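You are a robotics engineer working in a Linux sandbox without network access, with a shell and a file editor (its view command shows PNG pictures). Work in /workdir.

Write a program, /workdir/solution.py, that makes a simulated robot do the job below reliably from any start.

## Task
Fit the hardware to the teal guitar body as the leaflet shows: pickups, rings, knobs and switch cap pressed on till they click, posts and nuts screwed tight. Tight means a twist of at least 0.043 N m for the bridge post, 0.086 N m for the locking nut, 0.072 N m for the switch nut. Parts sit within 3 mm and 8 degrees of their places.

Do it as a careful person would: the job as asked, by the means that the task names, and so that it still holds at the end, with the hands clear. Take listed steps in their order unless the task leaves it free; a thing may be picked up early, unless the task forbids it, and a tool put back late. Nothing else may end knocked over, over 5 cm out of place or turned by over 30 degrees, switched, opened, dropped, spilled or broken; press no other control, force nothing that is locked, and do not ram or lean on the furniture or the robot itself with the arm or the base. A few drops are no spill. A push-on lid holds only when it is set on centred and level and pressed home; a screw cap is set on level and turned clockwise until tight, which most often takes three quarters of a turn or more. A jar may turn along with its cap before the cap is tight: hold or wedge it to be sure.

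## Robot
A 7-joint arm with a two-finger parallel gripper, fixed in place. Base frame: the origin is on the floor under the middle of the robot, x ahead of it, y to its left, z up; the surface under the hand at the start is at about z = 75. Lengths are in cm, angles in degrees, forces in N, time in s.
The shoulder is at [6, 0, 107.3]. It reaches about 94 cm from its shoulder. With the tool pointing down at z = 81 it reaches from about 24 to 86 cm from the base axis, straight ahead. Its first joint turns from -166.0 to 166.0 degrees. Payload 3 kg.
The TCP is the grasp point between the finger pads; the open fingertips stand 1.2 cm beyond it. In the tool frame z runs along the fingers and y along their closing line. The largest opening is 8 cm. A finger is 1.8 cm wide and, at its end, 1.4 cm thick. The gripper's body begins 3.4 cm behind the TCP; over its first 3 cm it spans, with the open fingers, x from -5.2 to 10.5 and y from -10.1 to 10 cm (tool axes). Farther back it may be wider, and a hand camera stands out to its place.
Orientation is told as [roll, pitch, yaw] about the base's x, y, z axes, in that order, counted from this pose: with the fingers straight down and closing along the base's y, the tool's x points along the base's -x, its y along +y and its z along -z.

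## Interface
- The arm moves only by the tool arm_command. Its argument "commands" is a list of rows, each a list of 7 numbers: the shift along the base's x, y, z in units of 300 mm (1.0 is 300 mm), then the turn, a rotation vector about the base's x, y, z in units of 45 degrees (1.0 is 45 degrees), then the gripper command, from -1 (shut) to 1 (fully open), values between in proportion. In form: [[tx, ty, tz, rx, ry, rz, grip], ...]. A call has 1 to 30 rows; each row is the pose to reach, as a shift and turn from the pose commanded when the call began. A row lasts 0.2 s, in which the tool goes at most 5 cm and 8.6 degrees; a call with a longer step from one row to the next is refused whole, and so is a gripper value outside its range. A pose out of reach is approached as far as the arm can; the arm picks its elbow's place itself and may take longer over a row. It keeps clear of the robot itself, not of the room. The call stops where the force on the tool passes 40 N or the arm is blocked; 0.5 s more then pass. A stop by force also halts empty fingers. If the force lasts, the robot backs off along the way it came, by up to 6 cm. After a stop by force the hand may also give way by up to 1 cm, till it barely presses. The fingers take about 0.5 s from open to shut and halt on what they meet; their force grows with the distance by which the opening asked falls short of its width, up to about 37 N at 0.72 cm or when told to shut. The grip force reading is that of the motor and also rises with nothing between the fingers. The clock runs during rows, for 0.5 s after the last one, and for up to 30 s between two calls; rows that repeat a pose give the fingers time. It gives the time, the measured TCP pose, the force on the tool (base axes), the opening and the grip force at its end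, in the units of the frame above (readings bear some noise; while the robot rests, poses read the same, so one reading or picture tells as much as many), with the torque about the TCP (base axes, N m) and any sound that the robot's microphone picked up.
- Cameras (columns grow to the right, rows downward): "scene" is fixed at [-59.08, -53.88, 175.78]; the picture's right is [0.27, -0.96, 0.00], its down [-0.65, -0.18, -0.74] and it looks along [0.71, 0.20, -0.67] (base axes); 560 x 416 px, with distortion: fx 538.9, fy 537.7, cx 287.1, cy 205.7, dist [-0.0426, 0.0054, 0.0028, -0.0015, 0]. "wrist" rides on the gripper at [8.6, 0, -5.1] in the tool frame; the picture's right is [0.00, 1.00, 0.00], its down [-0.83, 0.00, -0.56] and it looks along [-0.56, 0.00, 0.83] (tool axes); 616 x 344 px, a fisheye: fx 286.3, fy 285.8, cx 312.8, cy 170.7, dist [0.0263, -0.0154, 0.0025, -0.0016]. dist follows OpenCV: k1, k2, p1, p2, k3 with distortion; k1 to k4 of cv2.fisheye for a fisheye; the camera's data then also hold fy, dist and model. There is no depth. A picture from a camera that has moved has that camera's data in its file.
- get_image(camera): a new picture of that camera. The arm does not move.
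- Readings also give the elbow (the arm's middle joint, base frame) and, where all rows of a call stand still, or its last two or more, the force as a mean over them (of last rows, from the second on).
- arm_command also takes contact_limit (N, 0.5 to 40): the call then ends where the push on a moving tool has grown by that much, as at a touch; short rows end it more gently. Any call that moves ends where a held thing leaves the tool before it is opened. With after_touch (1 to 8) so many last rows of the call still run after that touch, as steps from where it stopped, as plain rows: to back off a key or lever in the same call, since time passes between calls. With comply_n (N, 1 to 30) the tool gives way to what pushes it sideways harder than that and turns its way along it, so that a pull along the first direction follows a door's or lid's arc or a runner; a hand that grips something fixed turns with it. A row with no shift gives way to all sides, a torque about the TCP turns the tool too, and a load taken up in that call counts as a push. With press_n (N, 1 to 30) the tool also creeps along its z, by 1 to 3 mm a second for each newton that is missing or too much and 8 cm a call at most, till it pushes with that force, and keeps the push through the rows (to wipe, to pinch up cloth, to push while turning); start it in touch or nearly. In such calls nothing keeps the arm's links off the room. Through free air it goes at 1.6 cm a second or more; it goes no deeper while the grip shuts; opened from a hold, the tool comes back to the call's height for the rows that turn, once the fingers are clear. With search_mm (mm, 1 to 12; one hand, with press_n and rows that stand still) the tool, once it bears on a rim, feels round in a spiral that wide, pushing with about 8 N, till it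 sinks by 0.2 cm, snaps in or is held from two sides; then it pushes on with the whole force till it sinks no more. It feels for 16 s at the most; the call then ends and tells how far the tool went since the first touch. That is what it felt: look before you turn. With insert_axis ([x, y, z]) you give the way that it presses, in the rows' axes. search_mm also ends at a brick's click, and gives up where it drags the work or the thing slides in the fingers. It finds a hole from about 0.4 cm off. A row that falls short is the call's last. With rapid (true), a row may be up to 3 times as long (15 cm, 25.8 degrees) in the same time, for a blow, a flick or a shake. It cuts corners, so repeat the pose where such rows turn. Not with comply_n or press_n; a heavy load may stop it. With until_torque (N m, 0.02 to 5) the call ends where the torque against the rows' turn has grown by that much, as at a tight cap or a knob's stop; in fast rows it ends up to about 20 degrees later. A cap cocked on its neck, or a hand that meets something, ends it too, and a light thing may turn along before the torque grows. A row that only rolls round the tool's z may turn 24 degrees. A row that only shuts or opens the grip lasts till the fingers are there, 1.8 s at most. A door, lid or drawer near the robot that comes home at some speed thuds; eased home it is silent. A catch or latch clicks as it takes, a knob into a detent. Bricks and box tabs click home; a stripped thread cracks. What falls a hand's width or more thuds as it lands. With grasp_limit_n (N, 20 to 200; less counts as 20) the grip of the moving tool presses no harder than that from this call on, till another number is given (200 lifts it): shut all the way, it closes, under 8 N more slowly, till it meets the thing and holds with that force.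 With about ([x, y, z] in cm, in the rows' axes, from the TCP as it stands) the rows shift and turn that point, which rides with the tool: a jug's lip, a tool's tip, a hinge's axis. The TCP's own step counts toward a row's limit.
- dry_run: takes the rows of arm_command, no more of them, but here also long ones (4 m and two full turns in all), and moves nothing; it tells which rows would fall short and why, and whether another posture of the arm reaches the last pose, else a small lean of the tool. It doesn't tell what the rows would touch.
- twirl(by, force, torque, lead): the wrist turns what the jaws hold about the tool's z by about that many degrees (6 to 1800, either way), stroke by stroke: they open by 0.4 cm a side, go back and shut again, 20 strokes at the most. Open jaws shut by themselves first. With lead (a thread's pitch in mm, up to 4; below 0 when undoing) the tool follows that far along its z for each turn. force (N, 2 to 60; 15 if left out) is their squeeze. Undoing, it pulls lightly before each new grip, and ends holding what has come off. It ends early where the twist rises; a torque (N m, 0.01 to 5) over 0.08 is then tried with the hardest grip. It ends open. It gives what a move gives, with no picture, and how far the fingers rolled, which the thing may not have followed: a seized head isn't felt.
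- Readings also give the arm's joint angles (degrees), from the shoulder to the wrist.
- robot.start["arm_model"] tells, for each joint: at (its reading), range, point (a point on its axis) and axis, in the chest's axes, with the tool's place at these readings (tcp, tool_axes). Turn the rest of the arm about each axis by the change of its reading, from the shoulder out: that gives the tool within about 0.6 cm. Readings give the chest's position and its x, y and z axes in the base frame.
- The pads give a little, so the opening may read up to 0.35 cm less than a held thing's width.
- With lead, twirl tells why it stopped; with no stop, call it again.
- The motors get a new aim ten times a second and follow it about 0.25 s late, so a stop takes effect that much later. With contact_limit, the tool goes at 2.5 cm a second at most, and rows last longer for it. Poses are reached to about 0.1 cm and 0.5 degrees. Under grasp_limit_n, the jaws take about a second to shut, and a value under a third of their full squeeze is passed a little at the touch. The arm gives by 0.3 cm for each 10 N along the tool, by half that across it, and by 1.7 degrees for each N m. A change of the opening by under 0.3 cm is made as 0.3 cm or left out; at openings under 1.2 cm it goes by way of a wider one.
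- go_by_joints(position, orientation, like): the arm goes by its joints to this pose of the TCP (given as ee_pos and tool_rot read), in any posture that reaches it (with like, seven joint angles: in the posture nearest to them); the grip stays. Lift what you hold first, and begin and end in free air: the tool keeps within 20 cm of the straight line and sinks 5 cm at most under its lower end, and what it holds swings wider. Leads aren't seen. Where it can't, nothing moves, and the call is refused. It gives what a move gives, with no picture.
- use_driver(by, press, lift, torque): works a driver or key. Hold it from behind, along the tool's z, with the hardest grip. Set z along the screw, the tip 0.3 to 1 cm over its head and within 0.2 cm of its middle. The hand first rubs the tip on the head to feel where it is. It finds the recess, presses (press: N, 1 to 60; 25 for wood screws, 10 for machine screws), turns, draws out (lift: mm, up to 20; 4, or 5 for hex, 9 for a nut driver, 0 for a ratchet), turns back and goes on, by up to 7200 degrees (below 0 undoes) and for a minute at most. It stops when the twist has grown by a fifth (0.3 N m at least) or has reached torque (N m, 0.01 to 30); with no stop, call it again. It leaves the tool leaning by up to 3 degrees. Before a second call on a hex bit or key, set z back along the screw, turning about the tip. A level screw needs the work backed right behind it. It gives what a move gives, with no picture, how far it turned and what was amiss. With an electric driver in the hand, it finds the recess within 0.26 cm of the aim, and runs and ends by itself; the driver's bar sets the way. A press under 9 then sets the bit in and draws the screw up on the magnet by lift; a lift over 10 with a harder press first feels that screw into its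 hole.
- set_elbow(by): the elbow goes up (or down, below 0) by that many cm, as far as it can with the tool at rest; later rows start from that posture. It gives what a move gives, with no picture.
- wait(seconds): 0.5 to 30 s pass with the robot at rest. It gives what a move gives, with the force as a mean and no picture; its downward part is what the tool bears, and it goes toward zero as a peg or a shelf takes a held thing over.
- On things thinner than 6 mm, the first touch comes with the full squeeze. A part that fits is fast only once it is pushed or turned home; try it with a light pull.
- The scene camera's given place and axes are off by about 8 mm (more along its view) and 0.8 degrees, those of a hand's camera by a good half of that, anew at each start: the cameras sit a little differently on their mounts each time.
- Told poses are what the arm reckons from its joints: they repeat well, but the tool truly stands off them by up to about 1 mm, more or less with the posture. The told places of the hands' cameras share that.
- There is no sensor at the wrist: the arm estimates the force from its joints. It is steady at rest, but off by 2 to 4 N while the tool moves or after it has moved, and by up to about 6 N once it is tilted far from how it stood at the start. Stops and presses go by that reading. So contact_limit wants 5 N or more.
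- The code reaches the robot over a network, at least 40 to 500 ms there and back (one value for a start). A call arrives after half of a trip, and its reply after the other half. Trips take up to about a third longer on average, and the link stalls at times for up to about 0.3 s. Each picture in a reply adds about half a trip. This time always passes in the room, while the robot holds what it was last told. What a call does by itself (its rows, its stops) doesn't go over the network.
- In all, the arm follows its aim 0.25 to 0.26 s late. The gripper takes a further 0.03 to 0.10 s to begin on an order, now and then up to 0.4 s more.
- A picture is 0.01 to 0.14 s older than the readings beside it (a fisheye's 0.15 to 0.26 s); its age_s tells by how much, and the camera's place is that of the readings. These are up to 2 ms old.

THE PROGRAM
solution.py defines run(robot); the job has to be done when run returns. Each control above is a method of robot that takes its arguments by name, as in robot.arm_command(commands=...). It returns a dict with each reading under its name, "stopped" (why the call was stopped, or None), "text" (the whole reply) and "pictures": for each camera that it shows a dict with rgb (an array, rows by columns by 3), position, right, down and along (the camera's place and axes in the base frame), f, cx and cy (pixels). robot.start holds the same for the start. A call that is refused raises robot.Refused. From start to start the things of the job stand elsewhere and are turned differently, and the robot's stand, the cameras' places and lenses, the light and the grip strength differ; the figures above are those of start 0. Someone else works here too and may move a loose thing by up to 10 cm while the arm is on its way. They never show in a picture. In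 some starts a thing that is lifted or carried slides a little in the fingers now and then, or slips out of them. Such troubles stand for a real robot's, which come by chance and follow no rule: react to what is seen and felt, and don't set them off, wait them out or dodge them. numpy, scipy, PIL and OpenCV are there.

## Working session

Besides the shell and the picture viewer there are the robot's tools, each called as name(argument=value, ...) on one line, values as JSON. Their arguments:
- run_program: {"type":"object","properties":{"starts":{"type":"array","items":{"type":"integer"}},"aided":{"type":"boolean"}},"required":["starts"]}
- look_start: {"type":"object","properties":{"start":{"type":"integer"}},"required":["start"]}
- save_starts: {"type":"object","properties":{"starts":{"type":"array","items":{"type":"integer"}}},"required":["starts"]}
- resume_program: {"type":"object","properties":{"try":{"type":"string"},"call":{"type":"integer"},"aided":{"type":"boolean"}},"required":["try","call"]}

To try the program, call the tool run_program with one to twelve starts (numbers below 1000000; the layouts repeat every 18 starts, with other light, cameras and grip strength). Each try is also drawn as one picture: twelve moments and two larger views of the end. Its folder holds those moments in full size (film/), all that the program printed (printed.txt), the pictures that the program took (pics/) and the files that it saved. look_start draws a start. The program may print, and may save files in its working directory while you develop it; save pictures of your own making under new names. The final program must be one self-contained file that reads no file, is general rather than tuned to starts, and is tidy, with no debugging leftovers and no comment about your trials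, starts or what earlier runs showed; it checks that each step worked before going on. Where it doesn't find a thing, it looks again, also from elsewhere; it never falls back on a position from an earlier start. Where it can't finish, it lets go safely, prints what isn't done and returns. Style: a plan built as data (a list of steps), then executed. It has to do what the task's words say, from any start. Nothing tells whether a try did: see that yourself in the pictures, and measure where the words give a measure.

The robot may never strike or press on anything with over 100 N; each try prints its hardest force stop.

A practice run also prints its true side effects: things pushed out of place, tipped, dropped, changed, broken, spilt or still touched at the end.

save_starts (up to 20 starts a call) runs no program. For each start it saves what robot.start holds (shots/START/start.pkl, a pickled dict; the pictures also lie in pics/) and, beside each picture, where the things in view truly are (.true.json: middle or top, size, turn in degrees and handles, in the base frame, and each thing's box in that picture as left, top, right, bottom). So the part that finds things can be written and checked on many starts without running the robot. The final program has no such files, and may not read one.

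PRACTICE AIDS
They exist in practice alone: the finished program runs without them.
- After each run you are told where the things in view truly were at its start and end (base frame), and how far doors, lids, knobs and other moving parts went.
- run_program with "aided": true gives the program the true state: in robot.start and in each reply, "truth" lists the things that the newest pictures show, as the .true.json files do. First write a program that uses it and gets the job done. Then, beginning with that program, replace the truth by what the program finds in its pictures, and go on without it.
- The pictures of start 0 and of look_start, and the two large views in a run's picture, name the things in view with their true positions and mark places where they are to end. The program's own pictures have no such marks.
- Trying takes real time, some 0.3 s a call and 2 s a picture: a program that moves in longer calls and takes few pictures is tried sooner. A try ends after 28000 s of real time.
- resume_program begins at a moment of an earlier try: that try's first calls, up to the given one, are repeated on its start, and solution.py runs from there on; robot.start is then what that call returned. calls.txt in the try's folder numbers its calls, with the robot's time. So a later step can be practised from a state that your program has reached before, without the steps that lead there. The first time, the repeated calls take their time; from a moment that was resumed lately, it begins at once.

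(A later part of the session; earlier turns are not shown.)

```bash
cd /workdir; cat dev/cam.py dev/cal1.py dev/cal2.py
```

```text
import numpy as np, cv2, json
class Cam:
    def __init__(s,d):
        s.pos=np.array(d['position'],float); M=np.array([d['right'],d['down'],d['along']],float)
        u,_,v=np.linalg.svd(M); s.M=u@v
        s.f=np.array([d['f'],d['fy']]); s.c=np.array([d['cx'],d['cy']]); s.k=np.array(d['dist'],float); s.fish=d['model']=='fisheye'
        s.rgb=d.get('rgb')
    def proj(s,P):
        q=(np.asarray(P,float)-s.pos)@s.M.T
        if s.fish:
            r=np.hypot(q[...,0],q[...,1])+1e-12; t=np.arctan2(r,q[...,2]); t2=t*t; k=s.k
            td=t*(1+t2*(k[0]+t2*(k[1]+t2*(k[2]+t2*k[3]))))
            return q[...,:2]*(td/r)[...,None]*s.f+s.c
        x=q[...,0]/q[...,2]; y=q[...,1]/q[...,2]; r2=x*x+y*y; k=s.k
        g=1+r2*(k[0]+r2*(k[1]+r2*k[4]))
        return np.stack([x*g+2*k[2]*x*y+k[3]*(r2+2*x*x),y*g+k[2]*(r2+2*y*y)+2*k[3]*x*y],-1)*s.f+s.c
    def ray(s,uv):
        m=(np.asarray(uv,float)-s.c)/s.f; k=s.k
        if s.fish:
            td=np.linalg.norm(m,axis=-1)+1e-12; t=td.copy()
            for _ in range(8):
                t2=t*t; t=td/(1+t2*(k[0]+t2*(k[1]+t2*(k[2]+t2*k[3]))))
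            q=np.concatenate([m*(np.sin(t)/td)[...,None],np.cos(t)[...,None]],-1)
        else:
            x,y=m[...,0],m[...,1]
            for _ in range(8):
                r2=x*x+y*y; g=1+r2*(k[0]+r2*(k[1]+r2*k[4]))
                x,y=(m[...,0]-2*k[2]*x*y-k[3]*(r2+2*x*x))/g,(m[...,1]-k[2]*(r2+2*y*y)-2*k[3]*x*y)/g
            q=np.stack([x,y,np.ones_like(x)],-1); q/=np.linalg.norm(q,axis=-1,keepdims=True)
        return q@s.M
    def onz(s,uv,z):
        d=s.ray(uv); return s.pos+d*((z-s.pos[2])/d[...,2])[...,None]
def load(p):
    d=json.load(open(p[:-4]+'.json')); d['rgb']=cv2.imread(p)[...,::-1].copy(); return Cam(d)
def tri(obs):
    A=np.zeros((3,3));b=np.zeros(3)
    for c,uv in obs:
        d=c.ray(uv); Q=np.eye(3)-np.outer(d,d); A+=Q; b+=Q@c.pos
    return np.linalg.solve(A,b)
def ortho(c,o,ex,ey,w,h,s):
    u=(np.arange(int(w/s))+.5)*s; v=(np.arange(int(h/s))+.5)*s
    P=np.array(o,float)+u[None,:,None]*np.array(ex,float)+v[:,None,None]*np.array(ey,float)
    uv=c.proj(P).astype('f4'); return cv2.remap(c.rgb,uv[...,0],uv[...,1],cv2.INTER_CUBIC)
import sys,glob,copy; sys.path.insert(0,'dev')
from cam import *
from scipy.optimize import least_squares
from scipy.spatial.transform import Rotation as Rot
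fs=sorted(glob.glob('runs/005_start7/pics/*wrist.png'))[1:]
cams=[load(f) for f in fs]
def corr(c,x):
    d=copy.copy(c); d.pos=c.pos+x[:3]@c.M; d.M=Rot.from_rotvec(x[3:6]*0.01).as_matrix()@c.M
    if len(x)>6: d.f=c.f*(1+x[6]*.01); d.c=c.c+x[7:9]
    return d
def rect(cx,cy,w,l):
    P=[];N=[]
    for s in (-1,1):
        for t in np.linspace(-1,1,14): P.append([cx+s*w/2,cy+t*(l/2-.6),0]);N.append([s,0,0])
        for t in np.linspace(-1,1,8): P.append([cx+t*(w/2-.6),cy+s*l/2,0]);N.append([0,s,0])
    return np.array(P),np.array(N,float)
def model(b,g):
    P,N=zip(rect(g[0],0,g[2],g[3]),rect(g[1],g[6],g[4],g[5])); P=np.vstack(P);N=np.vstack(N)
    R=Rot.from_euler('z',b[3],degrees=True).as_matrix(); return P@R.T+b[:3],N@R.T
def samp(im,uv): uv=uv.astype('f4'); return cv2.remap(im,uv[...,0],uv[...,1],cv2.INTER_LINEAR)
def edges(c,P,N,w,gam):
    uv=c.proj(P); T=np.cross(N,[0,0,1]); t=c.proj(P+.05*T)-uv; t/=np.linalg.norm(t,axis=1,keepdims=True)
    n=np.stack([-t[:,1],t[:,0]],1); n*=np.sign(((c.proj(P+.05*N)-uv)*n).sum(1))[:,None]
    ok=(uv[:,0]>40)&(uv[:,0]<576)&(uv[:,1]>8)&(uv[:,1]<255)
    s=np.arange(-w-3,w+3.01,.5); im=(c.rgb.astype('f4')/255)**gam
    pr=np.mean([samp(im,uv[:,None]+n[:,None]*s[None,:,None]+t[:,None]*k) for k in (-2,-1,0,1,2)],0)
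    q=pr**(1/gam); te=(q[...,1]+q[...,2]-2*q[...,0])/(q.sum(-1)+.05)
    sc=te[:,8:]-te[:,:-8]; j=sc.argmax(1)+4; ok&=sc.max(1)>.35
    e=np.zeros(len(P))
    for i in np.where(ok)[0]:
        k=j[i]
        for _ in range(2):
            if k<6 or k>len(s)-7: ok[i]=False;break
            a=pr[i,k-6:k-4].mean(0); b=pr[i,k+5:k+7].mean(0); al=(pr[i,k-4:k+5]-a)@(b-a)/((b-a)@(b-a))
            e[i]=s[k]+(4.5-al.sum())*.5; k=int(round((e[i]-s[0])*2))
    return ok,uv+n*e[:,None],n
def run(gam,intr):
    x=np.zeros(9 if intr else 6); b=np.array([52.6,12.5,79.5,90.]); g=np.array([1.,10.7,4,7.2,4,7.2,0])
    for w in (14,8,4,3,3):
        P,N=model(b,g); E=[edges(corr(c,x),P,N,w,gam) for c in cams]
        def res(v,split=False):
            P,N=model(v[:4],np.r_[1.,v[4:9],0]); r=[((corr(c,v[9:]).proj(P[ok])-q[ok])*n[ok]).sum(1) for c,(ok,q,n) in zip(cams,E)]
            return r if split else np.concatenate(r)
        o=least_squares(res,np.r_[b,g[1:6],x],loss='cauchy',f_scale=w/8); b=o.x[:4];g[1:6]=o.x[4:9];x=o.x[9:]
    r=res(o.x); print(gam,'n',len(r),'med',np.median(abs(r)).round(3),b.round(3),g.round(3),x.round(3))
    print([round(float(np.median(abs(k))),2) for k in res(o.x,True) if len(k)])
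    return b,g,x
if __name__=='__main__':
    run(2.2,False); run(1,True); b,g,x=run(1,False); np.savez('dev/cal7.npz',b=b,g=g,x=x)
from cal1 import *
import pickle
def calib(cams,b):
    x=np.zeros(6); g=np.array([1.,10.8,4.09,7.3,4.09,7.3,0])
    for w in (20,14,8,4,3,3):
        P,N=model(b,g); E=[edges(corr(c,x),P,N,w,1) for c in cams]
        def res(v):
            P,N=model(v[:4],g); return np.concatenate([((corr(c,v[4:]).proj(P[ok])-q[ok])*n[ok]).sum(1) for c,(ok,q,n) in zip(cams,E)])
        o=least_squares(res,np.r_[b,x],loss='cauchy',f_scale=w/8); b=o.x[:4];x=o.x[4:]
    r=res(o.x); print('n',len(r),np.median(abs(r)).round(3),b.round(3),x.round(3)); return b,x
def getrun(d):
    log,T=pickle.load(open(d+'/log.pkl','rb'))
    body=[t for t in T if 'body' in t['name']][0]; by=body['yaw']+180
    B=np.array([*body['centre'][:2],79.2])+Rot.from_euler('z',by,degrees=True).apply([-1.15,-.15,0])
    b,x=calib([Cam(r['pictures']['wrist']) for n,r in log if n[0]=='cal'],np.r_[B,by])
    return [(n,corr(Cam(r['pictures']['wrist']),x)) for n,r in log],b,x,T
```

```bash
cd /workdir; cat dev/base0.py dev/mech0.py dev/e8.py
```

```text
import numpy as np, cv2, pickle, time
from scipy.spatial.transform import Rotation as Rot
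R0=np.diag([-1.,1,-1])
def rpy2R(r): return Rot.from_euler('xyz',r,degrees=True).as_matrix()@R0
def R2rpy(R): return Rot.from_matrix(R@R0).as_euler('xyz',degrees=True)
def rot(ax,d):
    ax=np.array(ax,float); return Rot.from_rotvec(ax/np.linalg.norm(ax)*np.radians(d)).as_matrix()
class Arm:
    def __init__(s,robot):
        s.r=robot; s.last=robot.start
        s.p=np.array(s.last['ee_pos'],float); s.R=rpy2R(s.last['tool_rot']); s.g=1.0; s.log=[]
    def sync(s):
        s.p=np.array(s.last['ee_pos'],float); s.R=rpy2R(s.last['tool_rot'])
    def go(s,p=None,R=None,g=None,step=4.0,astep=8.0,hold=1,**kw):
        p=s.p if p is None else np.array(p,float); R=s.R if R is None else R
        if g is not None: s.g=g
        while True:
            d=p-s.p; rv=Rot.from_matrix(R@s.R.T).as_rotvec(degrees=True)
            n=max(1,int(np.ceil(max(np.linalg.norm(d)/step,np.linalg.norm(rv)/astep))))
            m=min(n,30-hold)
            rows=[[*(d*(i+1)/n/30),*(rv*(i+1)/n/45),s.g] for i in range(m)]
            if m==n: rows+= [rows[-1]]*hold
            s.last=s.r.arm_command(commands=[[float(x) for x in r] for r in rows],**kw)
            s.p=s.p+d*m/n; s.R=Rot.from_rotvec(rv*m/n,degrees=True).as_matrix()@s.R
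            if s.last['stopped']:
                print('stopped',s.last['stopped']); s.sync(); return s.last
            if m==n: return s.last
    def snap(s,name,cam='wrist'):
        r=s.r.get_image(camera=cam)
        s.log.append((name,r)); return r
CAMP=np.array([8.6,0,-5.1])
def toolR(yaw,pitch=0): return rot([0,0,1],yaw)@rot([0,1,0],pitch)@R0
def view(P,yaw,pitch,off,dist):
    """TCP pose so the camera sees P at 'off' degrees from tool z, at dist"""
    R=toolR(yaw,pitch); d=np.array([-np.sin(np.radians(off)),0,np.cos(np.radians(off))])
    return np.array(P)-R@(CAMP+d*dist),R
def goyaw(a,p,yaw,pitch=0,**kw):
    y0=getattr(a,'yaw',0); p0=a.p.copy(); pi0=getattr(a,'pitch',0); n=int(abs(yaw-y0)//120)+1
    for i in range(1,n+1):
        r=a.go(p0+(np.array(p)-p0)*i/n,toolR(y0+(yaw-y0)*i/n,pi0+(pitch-pi0)*i/n),**kw)
    a.yaw=yaw; a.pitch=pitch; return r
import sys,os; sys.path.insert(0,'/workdir/dev'); 
def short(r): return ' | '.join(l for l in r['text'].split('\n') if not l.startswith(('joint','elbow','chest')))
def calibrate(a,T):
    cwd=os.getcwd(); os.chdir('/workdir')
    import cal2; os.chdir(cwd)
    body=[t for t in T if 'body' in t['name']][0]; by=body['yaw']+180
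    Rb=rot([0,0,1],by); B=np.array([*body['centre'][:2],79.2])+Rb@[-1.15,-.15,0]; f=by-90; cs=[]
    for yaw,pitch,off,d in ((0,0,30,22),(-80,0,30,16),(-80,35,34,17),(90,35,34,17),(90,0,30,16)):
        p,R=view(B+Rb@[5.9,0,0],f+yaw,pitch,off,d); goyaw(a,p,f+yaw,pitch,hold=2); cs.append(cal2.Cam(a.snap('c')['pictures']['wrist']))
    b,x=cal2.calib(cs,np.r_[B,by]); return b,x
def travel(a,p,yaw,g=None,z=88):
    a.go([*a.p[:2],max(z,a.p[2])],hold=0); goyaw(a,[p[0],p[1],z],yaw,0,g=g,hold=0); return a.go(p,hold=2)
def G(w): return w/4-1
def pick(a,P,yaw,w,tip):
    travel(a,[P[0],P[1],tip+1.2+2.5],yaw,G(min(8,w+1.4))); a.go([P[0],P[1],tip+1.2],step=1,hold=2)
    r=a.go(g=-1,hold=3); print('pick',short(r)); return r
def still(a,n=3,**kw):
    r=a.r.arm_command(commands=[[0,0,0,0,0,0,a.g]]*n,**kw); a.last=r; print(kw,short(r)); return r
def twirl(a,**kw):
    r=a.r.twirl(**kw); a.last=r; a.sync(); a.g=G(r['grip_width']); print('twirl',kw,short(r)); return r
class Timed:
    def __init__(s,r): s._r=r; s.start=r.start; s.t=r.start['t']; s.log=[]
    def __getattr__(s,k):
        f=getattr(s._r,k)
        def g(**kw):
            t=time.time(); r=f(**kw); s.log.append((k,round(time.time()-t,1),round(r.get('t',s.t)-s.t,1))); s.t=r.get('t',s.t); return r
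        return g
def spin(a,w,total,span=264,step=24,tq=.06):
    done=0; R1=a.R.copy()
    while done<total:
        n=int(min(span,total-done)/step+.999)
        r=a.r.arm_command(commands=[[0,0,0,0,0,-step*(i+1)/45,-1] for i in range(n)],until_torque=tq,grasp_limit_n=20); done+=n*step
        print('spin',done,short(r))
        if r['stopped']: a.last=r; a.sync(); return
        o=G(w+.6)
        r=a.r.arm_command(commands=[[0,0,0,0,0,0,o]]+[[0,0,0,0,0,step*(i+1)/45,o] for i in range(n)]+[[0,0,0,0,0,n*step/45,o],[0,0,0,0,0,n*step/45,-1]])
        print('back',short(r))
def short(r): return ' | '.join(l.replace('the commanded pose','cp') for l in r['text'].split('\n') if not l.startswith(('joint','elbow','chest','ft_force','torque','grip_force')))
def tr(a,name,near=None):
    r=a.snap('x'); print('  TRUE',[(t['centre'],t['yaw'],t['tilt'],t['foot_top_z']) for t in r['truth'] if name in t['name'] and (near is None or np.linalg.norm(np.array(t['centre'][:2])-near[:2])<3)])
def down(a,dz,**kw):
    r=a.go(a.p-[0,0,dz],step=.2,contact_limit=5,hold=0); print('down',short(r)); return r
def run(robot):
    a=Arm(robot); T=robot.start['truth']
    b,x=calibrate(a,T); Rb=rot([0,0,1],b[3])
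    key={42.05:5,42.41:16,37.25:8,36.92:4,30.84:9,43.64:3}[robot.start['ee_pos'][0]]
    def N(n): return [t for t in T if t['name']==n]
    def W(x,y,z): return b[:3]+Rb@[x,y,z]
    def gy(t,ref): return (t['yaw']+90-ref+90)%180-90+ref
    def strip(seq,lead):
        for q in seq:
            r=twirl(a,by=120,force=15,torque=q,lead=lead)
            if 'crack' in r['text']: break
    def out(w,name,S):
        a.go(g=G(w+.6),hold=2); a.go(a.p+[0,0,8]); tr(a,name,S)
    if key==5:
        t=N('tailpiece')[0]; pick(a,t['centre'],gy(t,30),1.8,76.1+.2)
        S=W(-8.6,0,2.2); travel(a,S+[0,0,1.4+.3],0); down(a,2.4); still(a,press_n=5,search_mm=3); a.sync(); out(1.8,'tailp',S)
        t=N('locking nut')[0]; pick(a,t['centre'],0,1.6,t['foot_top_z'][0]+.3)
        S=W(-8.6,4.1,2.2); travel(a,S+[0,0,1.5+.3],45); down(a,1.5); still(a,press_n=5,search_mm=3); a.sync()
        for i in range(3):
            if twirl(a,by=900,force=15,torque=.06,lead=.7)['stopped']: break
        strip((.1,.13,.17,.22,.3,.4),.7); out(1.6,'lock',S)
    if key==16:
        for nm,cx in (('chrome pickup',10.8),('black pickup',1)):
            t=N(nm)[0]; pick(a,t['centre'],gy(t,30),3.8,78.3-.7)
            S=W(cx,0,0); travel(a,S+[0,0,2.7+.3],0); down(a,1.7)
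            for f in (5,10,15,20,28): still(a,press_n=f)
            a.sync(); out(3.8,nm,S)
        for t,cx in zip(N('pickup ring'),(10.8,1)):
            pick(a,t['centre'],gy(t,30),4.6,76.1+.15)
            S=W(cx,0,0); travel(a,S+[0,0,1.35+1.6],0); down(a,1.8); still(a,press_n=5,search_mm=3)
            for f in (10,15,20,28): still(a,press_n=f)
            a.sync(); out(4.6,'ring',S)
    if key in (8,4):
        t=N('switch plate')[0]; pick(a,t['centre'],0,3.4,77.1-.15)
        S=W(15,-8.4,0); travel(a,S+[0,0,1.05+2.6],0); down(a,2.7); out(3.4,'plate',S)
        t=N('switch nut')[0]; pick(a,t['centre'],30,1.8,t['foot_top_z'][0]+.15)
        travel(a,S+[0,0,1.35+2.6],45); down(a,2.7); still(a,press_n=5,search_mm=3); a.sync()
        for i in range(3):
            if twirl(a,by=900,force=15,torque=.06,lead=.7)['stopped']: break
        strip((.1,.13,.17,.22,.3,.4),.7); out(1.8,'switch nut',S)
    if key==9:
        t=N('bridge post')[0]; pick(a,t['centre'],0,1.8,t['foot_top_z'][0]+.3)
        S=W(-3.8,3.7,.55); travel(a,S+[0,0,1.5+.3],45); down(a,1.); still(a,press_n=5,search_mm=3); a.sync()
        twirl(a,by=1800,force=15,torque=.05,lead=.5)
        strip((.06,.08,.1,.13,.17,.22,.3),.5); out(1.8,'post',S)
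    if key==3:
        t=[t for t in N('control knob') if t['tilt']==0][0]; pick(a,t['centre'],0,2.5,76.1+.4)
        S=W(-5,9.8,1.15); travel(a,S+[0,0,1.6+.3],0); down(a,1.5); still(a,press_n=5,search_mm=3)
        for f in (10,15,20,28): still(a,press_n=f)
        a.sync(); out(2.5,'knob',S)
        for t,s in zip(N('bridge post'),(3.7,-3.7)):
            pick(a,t['centre'],0,1.8,t['foot_top_z'][0]+.3)
            S=W(-3.8,s+.2,.55); travel(a,S+[0,0,1.5+.3],45); down(a,1.); still(a,press_n=5,search_mm=4); a.sync()
            twirl(a,by=360,force=15,torque=.05,lead=.5); out(1.8,'post',S)
```

```bash
cd /workdir; cut -c1-420 runs/011_start16/printed.txt; echo ======; cut -c1-420 runs/011_start3/printed.txt | head -14
```

```text
n 375 0.153 [52.653 11.266 79.169 89.242] [-0.215 -0.441 -0.147  0.25   1.311 -0.902]
pick t: 27.9 | ee_pos: [64.0, 38.58, 78.79] | tool_rot: [0.2, 0.1, -1.9] | mean force: [1.16, -0.07, 0.34] | grip_width: 3.74
stopped stopped in row 5: the force on the tool changed by as much as was asked; the commanded pose now lies on the row's line, as far along as the tool got
down t: 34.1 | ee_pos: [52.72, 22.04, 81.63] | tool_rot: [0.1, -0.2, -0.2] | grip_width: 3.74 | stopped in row 5: the force on the tool changed by as much as was asked; cp now lies on the row's line, as far along as the tool got
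{'press_n': 5} t: 35.3 | ee_pos: [52.72, 22.03, 81.62] | tool_rot: [0.2, -0.2, -0.1] | mean force: [-4.0, -2.07, 3.77] | grip_width: 3.74
{'press_n': 10} t: 36.6 | ee_pos: [52.71, 22.03, 81.61] | tool_rot: [0.2, -0.4, -0.1] | mean force: [-5.94, -2.53, 7.41] | grip_width: 3.74
{'press_n': 15} t: 37.9 | ee_pos: [52.66, 22.02, 81.46] | tool_rot: [-0.1, -0.3, -0.1] | mean force: [-8.79, -2.34, 11.9] | grip_width: 3.77
{'press_n': 20} t: 39.2 | ee_pos: [52.57, 22.03, 81.11] | tool_rot: [-0.2, -0.2, -0.1] | mean force: [-10.64, -1.63, 14.82] | grip_width: 3.74
{'press_n': 28} t: 40.5 | ee_pos: [52.58, 22.03, 81.1] | tool_rot: [-0.1, -0.1, 0.0] | mean force: [-14.19, -2.49, 25.93] | grip_width: 3.74
  TRUE [([52.6, 22.2, 79.4], -90.0, 0, [78.3, 80.5])]
pick t: 51.8 | ee_pos: [64.23, 49.46, 77.83] | tool_rot: [0.1, 0.2, -54.1] | mean force: [0.58, -0.47, 1.27] | grip_width: 3.77
stopped stopped in row 5: the force on the tool changed by as much as was asked; the commanded pose now lies on the row's line, as far along as the tool got
down t: 58.8 | ee_pos: [52.85, 12.28, 80.66] | tool_rot: [0.3, 0.2, -0.2] | grip_width: 3.77 | stopped in row 5: the force on the tool changed by as much as was asked; cp now lies on the row's line, as far along as the tool got
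{'press_n': 5} t: 60.1 | ee_pos: [52.84, 12.28, 80.63] | tool_rot: [0.2, -0.1, -0.2] | mean force: [-0.85, -1.15, 3.1] | grip_width: 3.77
{'press_n': 10} t: 61.4 | ee_pos: [52.83, 12.29, 80.61] | tool_rot: [0.0, -0.4, -0.3] | mean force: [-2.99, -1.56, 7.93] | grip_width: 3.77
{'press_n': 15} t: 62.7 | ee_pos: [52.82, 12.27, 80.58] | tool_rot: [0.1, -0.5, -0.3] | mean force: [-5.34, -2.62, 13.31] | grip_width: 3.77
{'press_n': 20} t: 64.0 | ee_pos: [52.82, 12.28, 80.57] | tool_rot: [0.1, -0.5, -0.4] | mean force: [-7.2, -3.0, 18.65] | grip_width: 3.77
{'press_n': 28} t: 65.2 | ee_pos: [52.82, 12.28, 80.57] | tool_rot: [0.1, -0.4, -0.4] | mean force: [-9.76, -3.59, 26.09] | grip_width: 3.77
  TRUE [([52.6, 12.4, 79.4], 90.0, 0, [78.3, 80.5])]
stopped stopped in row 1: the force on the tool passed its limit at 40 N (the readings are from after the stop); the commanded pose is now the measured one
pick t: 76.2 | ee_pos: [52.69, 41.15, 77.52] | tool_rot: [0.2, -0.1, 3.3] | mean force: [-4.8, -6.27, 25.18] | grip_width: 4.55 | stops so far: 1, the hardest at 40 N | stopped in row 1: the force on the tool passed its limit at 40 N (the readings are from after the stop); cp is now the measured one
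stopped stopped in row 4: the force on the tool changed by as much as was asked; the commanded pose now lies on the row's line, as far along as the tool got
down t: 82.2 | ee_pos: [52.81, 22.03, 81.67] | tool_rot: [0.2, 0.2, -0.1] | grip_width: 4.55 | stops so far: 1, the hardest at 40 N | stopped in row 4: the force on the tool changed by as much as was asked; cp now lies on the row's line, as far along as the tool got
{'press_n': 5, 'search_mm': 3} t: 85.8 | ee_pos: [52.7, 22.05, 80.66] | tool_rot: [0.2, 0.2, -0.1] | mean force: [0.99, 0.63, 2.19] | grip_width: 4.55 | the tool went since the first touch: [-0.1, 0.02, -1.01] | stops so far: 1, the hardest at 40 N | stopped in row 3: it sank and bears again, or is held from two sides; cp is now the measured one
{'press_n': 10} t: 87.1 | ee_pos: [52.73, 22.07, 80.64] | tool_rot: [0.2, 0.0, -0.1] | mean force: [-1.43, -0.92, 8.72] | grip_width: 4.55 | stops so far: 1, the hardest at 40 N
{'press_n': 15} t: 88.4 | ee_pos: [52.74, 22.09, 80.63] | tool_rot: [0.2, 0.0, -0.1] | mean force: [-3.69, -1.84, 14.66] | grip_width: 4.55 | stops so far: 1, the hardest at 40 N
{'press_n': 20} t: 89.6 | ee_pos: [52.78, 22.12, 80.57] | tool_rot: [0.2, -0.2, -0.2] | mean force: [-3.94, -1.13, 18.2] | grip_width: 4.55 | stops so far: 1, the hardest at 40 N
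{'press_n': 28} t: 90.8 | ee_pos: [52.76, 22.08, 80.71] | tool_rot: [0.2, -0.2, -0.1] | mean force: [-5.91, -2.06, 25.26] | grip_width: 4.55 | stops so far: 2, the hardest at 40 N | stopped in row 3: the force on the tool passed its limit at 40 N (the readings are from after the stop); cp is now the measured one
  TRUE [([52.6, 22.2, 79.7], -90.0, 0, [79.3, 80.0])]
pick t: 102.6 | ee_pos: [52.26, 49.31, 77.53] | tool_rot: [0.2, -0.2, 3.1] | mean force: [-0.57, -2.95, 7.07] | grip_width: 4.55 | stops so far: 2, the hardest at 40 N
stopped stopped in row 4: the force on the tool changed by as much as was asked; the commanded pose now lies on the row's line, as far along as the tool got
down t: 109.6 | ee_pos: [52.71, 12.31, 81.57] | tool_rot: [-0.2, 0.1, 0.1] | grip_width: 4.55 | stops so far: 2, the hardest at 40 N | stopped in row 4: the force on the tool changed by as much as was asked; cp now lies on the row's line, as far along as the tool got
{'press_n': 5, 'search_mm': 3} t: 119.3 | ee_pos: [52.6, 12.23, 80.72] | tool_rot: [0.3, -0.7, 0.4] | mean force: [1.97, -1.4, 3.71] | grip_width: 4.55 | the tool went since the first touch: [-0.11, -0.08, -0.01] | stops so far: 2, the hardest at 40 N | stopped in row 3: it sank and bears again, or is held from two sides; cp is now the measured one
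{'press_n': 10} t: 120.6 | ee_pos: [52.65, 12.23, 80.7] | tool_rot: [0.3, -0.9, 0.4] | mean force: [0.22, 1.57, 9.29] | grip_width: 4.55 | stops so far: 2, the hardest at 40 N
{'press_n': 15} t: 121.9 | ee_pos: [52.67, 12.22, 80.68] | tool_rot: [0.3, -0.9, 0.4] | mean force: [-1.19, 2.19, 14.67] | grip_width: 4.55 | stops so far: 2, the hardest at 40 N
{'press_n': 20} t: 123.2 | ee_pos: [52.64, 12.26, 80.59] | tool_rot: [0.1, -0.8, 0.4] | mean force: [-3.1, 2.23, 18.34] | grip_width: 4.55 | heard: snap | stops so far: 2, the hardest at 40 N
{'press_n': 28} t: 124.5 | ee_pos: [52.64, 12.26, 80.59] | tool_rot: [0.1, -0.8, 0.4] | mean force: [-5.63, 2.33, 27.42] | grip_width: 4.55 | stops so far: 2, the hardest at 40 N
  TRUE [([52.6, 12.4, 79.6], -90.0, 0, [79.2, 79.9])]
======
n 374 0.115 [57.489 11.341 79.231 90.078] [ 0.182 -0.481 -0.355  0.788  0.478  0.789]
pick t: 33.4 | ee_pos: [53.89, -14.78, 77.65] | tool_rot: [-0.1, -0.2, 0.0] | mean force: [-0.2, -0.23, 2.01] | grip_width: 2.41
stopped stopped in row 5: the force on the tool changed by as much as was asked; the commanded pose now lies on the row's line, as far along as the tool got
down t: 41.1 | ee_pos: [47.76, 6.4, 81.82] | tool_rot: [0.0, 0.1, 0.0] | grip_width: 2.41 | stopped in row 5: the force on the tool changed by as much as was asked; cp now lies on the row's line, as far along as the tool got
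{'press_n': 5, 'search_mm': 3} t: 45.0 | ee_pos: [47.77, 6.39, 81.0] | tool_rot: [0.2, -0.2, 0.0] | mean force: [1.28, 0.16, 3.59] | grip_width: 2.41 | the tool went since the first touch: [0.04, 0.03, -0.8] | stopped in row 3: it sank and bears again, or is held from two sides; cp is now the measured one
{'press_n': 10} t: 46.8 | ee_pos: [47.79, 6.39, 80.99] | tool_rot: [0.1, -0.3, 0.0] | mean force: [-1.3, -1.1, 8.6] | grip_width: 2.41
{'press_n': 15} t: 48.4 | ee_pos: [47.8, 6.39, 80.98] | tool_rot: [0.1, -0.3, 0.0] | mean force: [-3.42, -1.47, 14.2] | grip_width: 2.41
{'press_n': 20} t: 50.0 | ee_pos: [47.79, 6.4, 80.87] | tool_rot: [0.0, -0.4, 0.0] | mean force: [-4.86, -1.26, 17.8] | grip_width: 2.41 | heard: snap
{'press_n': 28} t: 51.8 | ee_pos: [47.86, 6.4, 80.55] | tool_rot: [0.1, -0.5, -0.1] | mean force: [-4.19, -0.31, 20.8] | grip_width: 2.43 | stops so far: 1, the hardest at 40 N | stopped in row 3: the force on the tool passed its limit at 40 N (the readings are from after the stop); cp is now the measured one
  TRUE [([47.8, 6.4, 80.1], -145.0, 0, [79.4, 80.8])]
pick t: 65.7 | ee_pos: [69.48, -20.22, 77.6] | tool_rot: [-0.1, 0.0, 0.0] | mean force: [-0.26, 0.52, 1.17] | grip_width: 0.0 | stops so far: 1, the hardest at 40 N
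stopped stopped in row 5: the force on the tool changed by as much as was asked; the commanded pose now lies on the row's line, as far along as the tool got
down t: 73.7 | ee_pos: [53.63, 7.52, 80.97] | tool_rot: [-0.2, 0.0, 44.9] | grip_width: 0.0 | stops so far: 1, the hardest at 40 N | stopped in row 5: the force on the tool changed by as much as was asked; cp now lies on the row's line, as far along as the tool got
{'press_n': 5, 'search_mm': 4} t: 77.0 | ee_pos: [53.44, 7.73, 81.04] | tool_rot: [-0.3, 0.1, 44.9] | mean force: [-1.5, -0.93, 5.79] | grip_width: 0.0 | the tool went since the first touch: [-0.18, 0.21, 0.04] | stops so far: 2, the hardest at 40 N | stopped in row 3: the force on the tool passed its limit at 40 N (the readings are from after the stop); cp is now the measured one
```

```bash
cd /workdir; cut -c1-480 runs/011_start5/printed.txt; echo ======; cut -c1-420 runs/011_start8/printed.txt | head -9;  echo ======; cut -c1-420 runs/011_start4/printed.txt | head -7
```

```text
n 367 0.125 [42.617 11.563 79.234 90.22 ] [ 0.416  0.103  0.357 -0.47  -1.051  1.173]
pick t: 26.1 | ee_pos: [31.2, -18.3, 77.45] | tool_rot: [-0.1, 0.0, 59.1] | mean force: [-0.54, 1.12, -0.06] | grip_width: 1.76
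stopped stopped in row 5: the force on the tool changed by as much as was asked; the commanded pose now lies on the row's line, as far along as the tool got
down t: 32.9 | ee_pos: [42.61, 2.98, 82.57] | tool_rot: [-0.3, -0.1, 0.0] | grip_width: 1.76 | stopped in row 5: the force on the tool changed by as much as was asked; cp now lies on the row's line, as far along as the tool got
{'press_n': 5, 'search_mm': 3} t: 40.7 | ee_pos: [42.6, 2.77, 80.84] | tool_rot: [-0.1, -0.1, 0.0] | mean force: [-1.52, -0.19, 1.34] | grip_width: 1.76 | the tool went since the first touch: [-0.04, -0.11, -0.01] | stopped in row 3: it sank and bears again, or is held from two sides; cp is now the measured one
  TRUE [([42.6, 2.7, 80.1], -90.0, 0, [79.6, 80.7])]
pick t: 53.0 | ee_pos: [41.12, -28.67, 77.58] | tool_rot: [0.0, 0.0, 0.1] | mean force: [-1.0, 0.15, -1.45] | grip_width: 1.51
stopped stopped in row 5: the force on the tool changed by as much as was asked; the commanded pose now lies on the row's line, as far along as the tool got
down t: 59.4 | ee_pos: [38.6, 2.99, 82.73] | tool_rot: [0.0, 0.0, 45.1] | grip_width: 1.51 | stopped in row 5: the force on the tool changed by as much as was asked; cp now lies on the row's line, as far along as the tool got
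{'press_n': 5, 'search_mm': 3} t: 61.4 | ee_pos: [38.41, 3.09, 82.41] | tool_rot: [0.1, 0.2, 45.0] | mean force: [-3.85, 2.52, 4.52] | grip_width: 1.51 | the tool went since the first touch: [-0.17, 0.1, -0.28] | stops so far: 1, the hardest at 40 N | stopped in row 3: the force on the tool passed its limit at 40 N (the readings are from after the stop); cp is now the measured one
twirl {'by': 900, 'force': 15, 'torque': 0.06, 'lead': 0.7} t: 65.9 | ee_pos: [38.04, 3.02, 82.46] | tool_rot: [-0.3, 0.1, -9.7] | grip_width: 1.51 | stops so far: 2, the hardest at 40 N | stopped: the force on the tool passed its limit at 40 N (the readings are from after the stop); cp is now the measured one | fingers rolled: 41.0 | strokes: 1
twirl {'by': 120, 'force': 15, 'torque': 0.1, 'lead': 0.7} t: 73.5 | ee_pos: [37.07, 2.82, 82.67] | tool_rot: [-0.1, -0.4, -129.8] | mean force: [0.81, 0.6, -2.02] | grip_width: 2.52 | stops so far: 2, the hardest at 40 N | fingers rolled: 120.0 | strokes: 2
twirl {'by': 120, 'force': 15, 'torque': 0.13, 'lead': 0.7} t: 92.9 | ee_pos: [37.11, 3.24, 82.67] | tool_rot: [-0.3, -0.3, -130.0] | mean force: [-0.95, 0.05, -0.51] | grip_width: 2.52 | stops so far: 2, the hardest at 40 N | fingers rolled: 120.0 | strokes: 2
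twirl {'by': 120, 'force': 15, 'torque': 0.17, 'lead': 0.7} t: 111.8 | ee_pos: [37.09, 3.2, 82.74] | tool_rot: [-0.2, -0.1, -130.4] | mean force: [0.08, 0.05, -0.92] | grip_width: 2.52 | stops so far: 2, the hardest at 40 N | fingers rolled: 120.0 | strokes: 2
twirl {'by': 120, 'force': 15, 'torque': 0.22, 'lead': 0.7} t: 130.8 | ee_pos: [37.06, 3.23, 82.73] | tool_rot: [-0.3, 0.2, -130.0] | mean force: [-0.18, 0.65, -1.22] | grip_width: 2.52 | stops so far: 2, the hardest at 40 N | fingers rolled: 120.0 | strokes: 2
twirl {'by': 120, 'force': 15, 'torque': 0.3, 'lead': 0.7} t: 149.8 | ee_pos: [37.04, 3.19, 82.62] | tool_rot: [-0.1, 0.2, -129.7] | mean force: [-0.66, 1.13, -1.65] | grip_width: 2.5 | stops so far: 2, the hardest at 40 N | fingers rolled: 120.0 | strokes: 2
twirl {'by': 120, 'force': 15, 'torque': 0.4, 'lead': 0.7} t: 169.7 | ee_pos: [37.02, 3.2, 82.58] | tool_rot: [0.0, 0.2, -129.7] | mean force: [0.26, 0.19, 0.67] | grip_width: 2.5 | stops so far: 2, the hardest at 40 N | fingers rolled: 120.0 | strokes: 2
  TRUE [([37.0, 3.2, 81.7], 96.0, 0, [81.1, 82.3])]
======
n 375 0.133 [42.465 -3.483 79.265 89.523] [ 0.1   -0.048 -0.397  0.528 -1.369 -1.158]
pick t: 29.0 | ee_pos: [31.7, 35.31, 78.16] | tool_rot: [0.0, -0.2, -0.2] | mean force: [-0.62, 0.27, -0.93] | grip_width: 3.2
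stopped stopped in row 14: the force on the tool changed by as much as was asked; the commanded pose now lies on the row's line, as far along as the tool got
down t: 38.1 | ee_pos: [51.03, 11.47, 80.46] | tool_rot: [0.0, -0.2, -0.2] | grip_width: 3.2 | stopped in row 14: the force on the tool changed by as much as was asked; cp now lies on the row's line, as far along as the tool got
  TRUE [([51.0, 11.4, 79.3], -78.0, 0, [79.2, 79.4])]
pick t: 50.1 | ee_pos: [28.87, 31.69, 77.48] | tool_rot: [0.0, 0.1, 30.2] | mean force: [-3.0, 1.14, 1.57] | grip_width: 1.69
stopped stopped in row 12: the force on the tool changed by as much as was asked; the commanded pose now lies on the row's line, as far along as the tool got
down t: 58.6 | ee_pos: [50.92, 11.45, 81.3] | tool_rot: [0.0, 0.1, 45.2] | grip_width: 1.69 | stopped in row 12: the force on the tool changed by as much as was asked; cp now lies on the row's line, as far along as the tool got
{'press_n': 5, 'search_mm': 3} t: 63.8 | ee_pos: [50.95, 11.37, 81.3] | tool_rot: [0.1, -0.1, 45.4] | mean force: [-3.68, 1.29, 4.41] | grip_width: 1.69 | the tool went since the first touch: [0.04, -0.07, 0.01] | stopped in row 3: it sank and bears again, or is held from two sides; cp is now the measured one
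======
n 363 0.151 [52.545  6.495 79.166 90.671] [ 0.074  0.108 -0.196  0.192 -0.479  1.248]
pick t: 27.9 | ee_pos: [44.03, 45.85, 78.17] | tool_rot: [-0.1, -0.1, 0.0] | mean force: [-1.21, 0.34, 0.49] | grip_width: 3.26
stopped stopped in row 13: the force on the tool changed by as much as was asked; the commanded pose now lies on the row's line, as far along as the tool got
down t: 36.5 | ee_pos: [60.79, 21.57, 80.99] | tool_rot: [-0.1, 0.0, 0.0] | grip_width: 3.26 | stopped in row 13: the force on the tool changed by as much as was asked; cp now lies on the row's line, as far along as the tool got
  TRUE [([60.8, 21.5, 79.9], -97.0, 21, [79.0, 80.8])]
pick t: 48.2 | ee_pos: [36.46, 46.26, 77.28] | tool_rot: [0.0, -1.1, 29.9] | mean force: [-0.47, -2.72, 18.98] | grip_width: 0.0
stopped stopped in row 5: the force on the tool changed by as much as was asked; the commanded pose now lies on the row's line, as far along as the tool got
```

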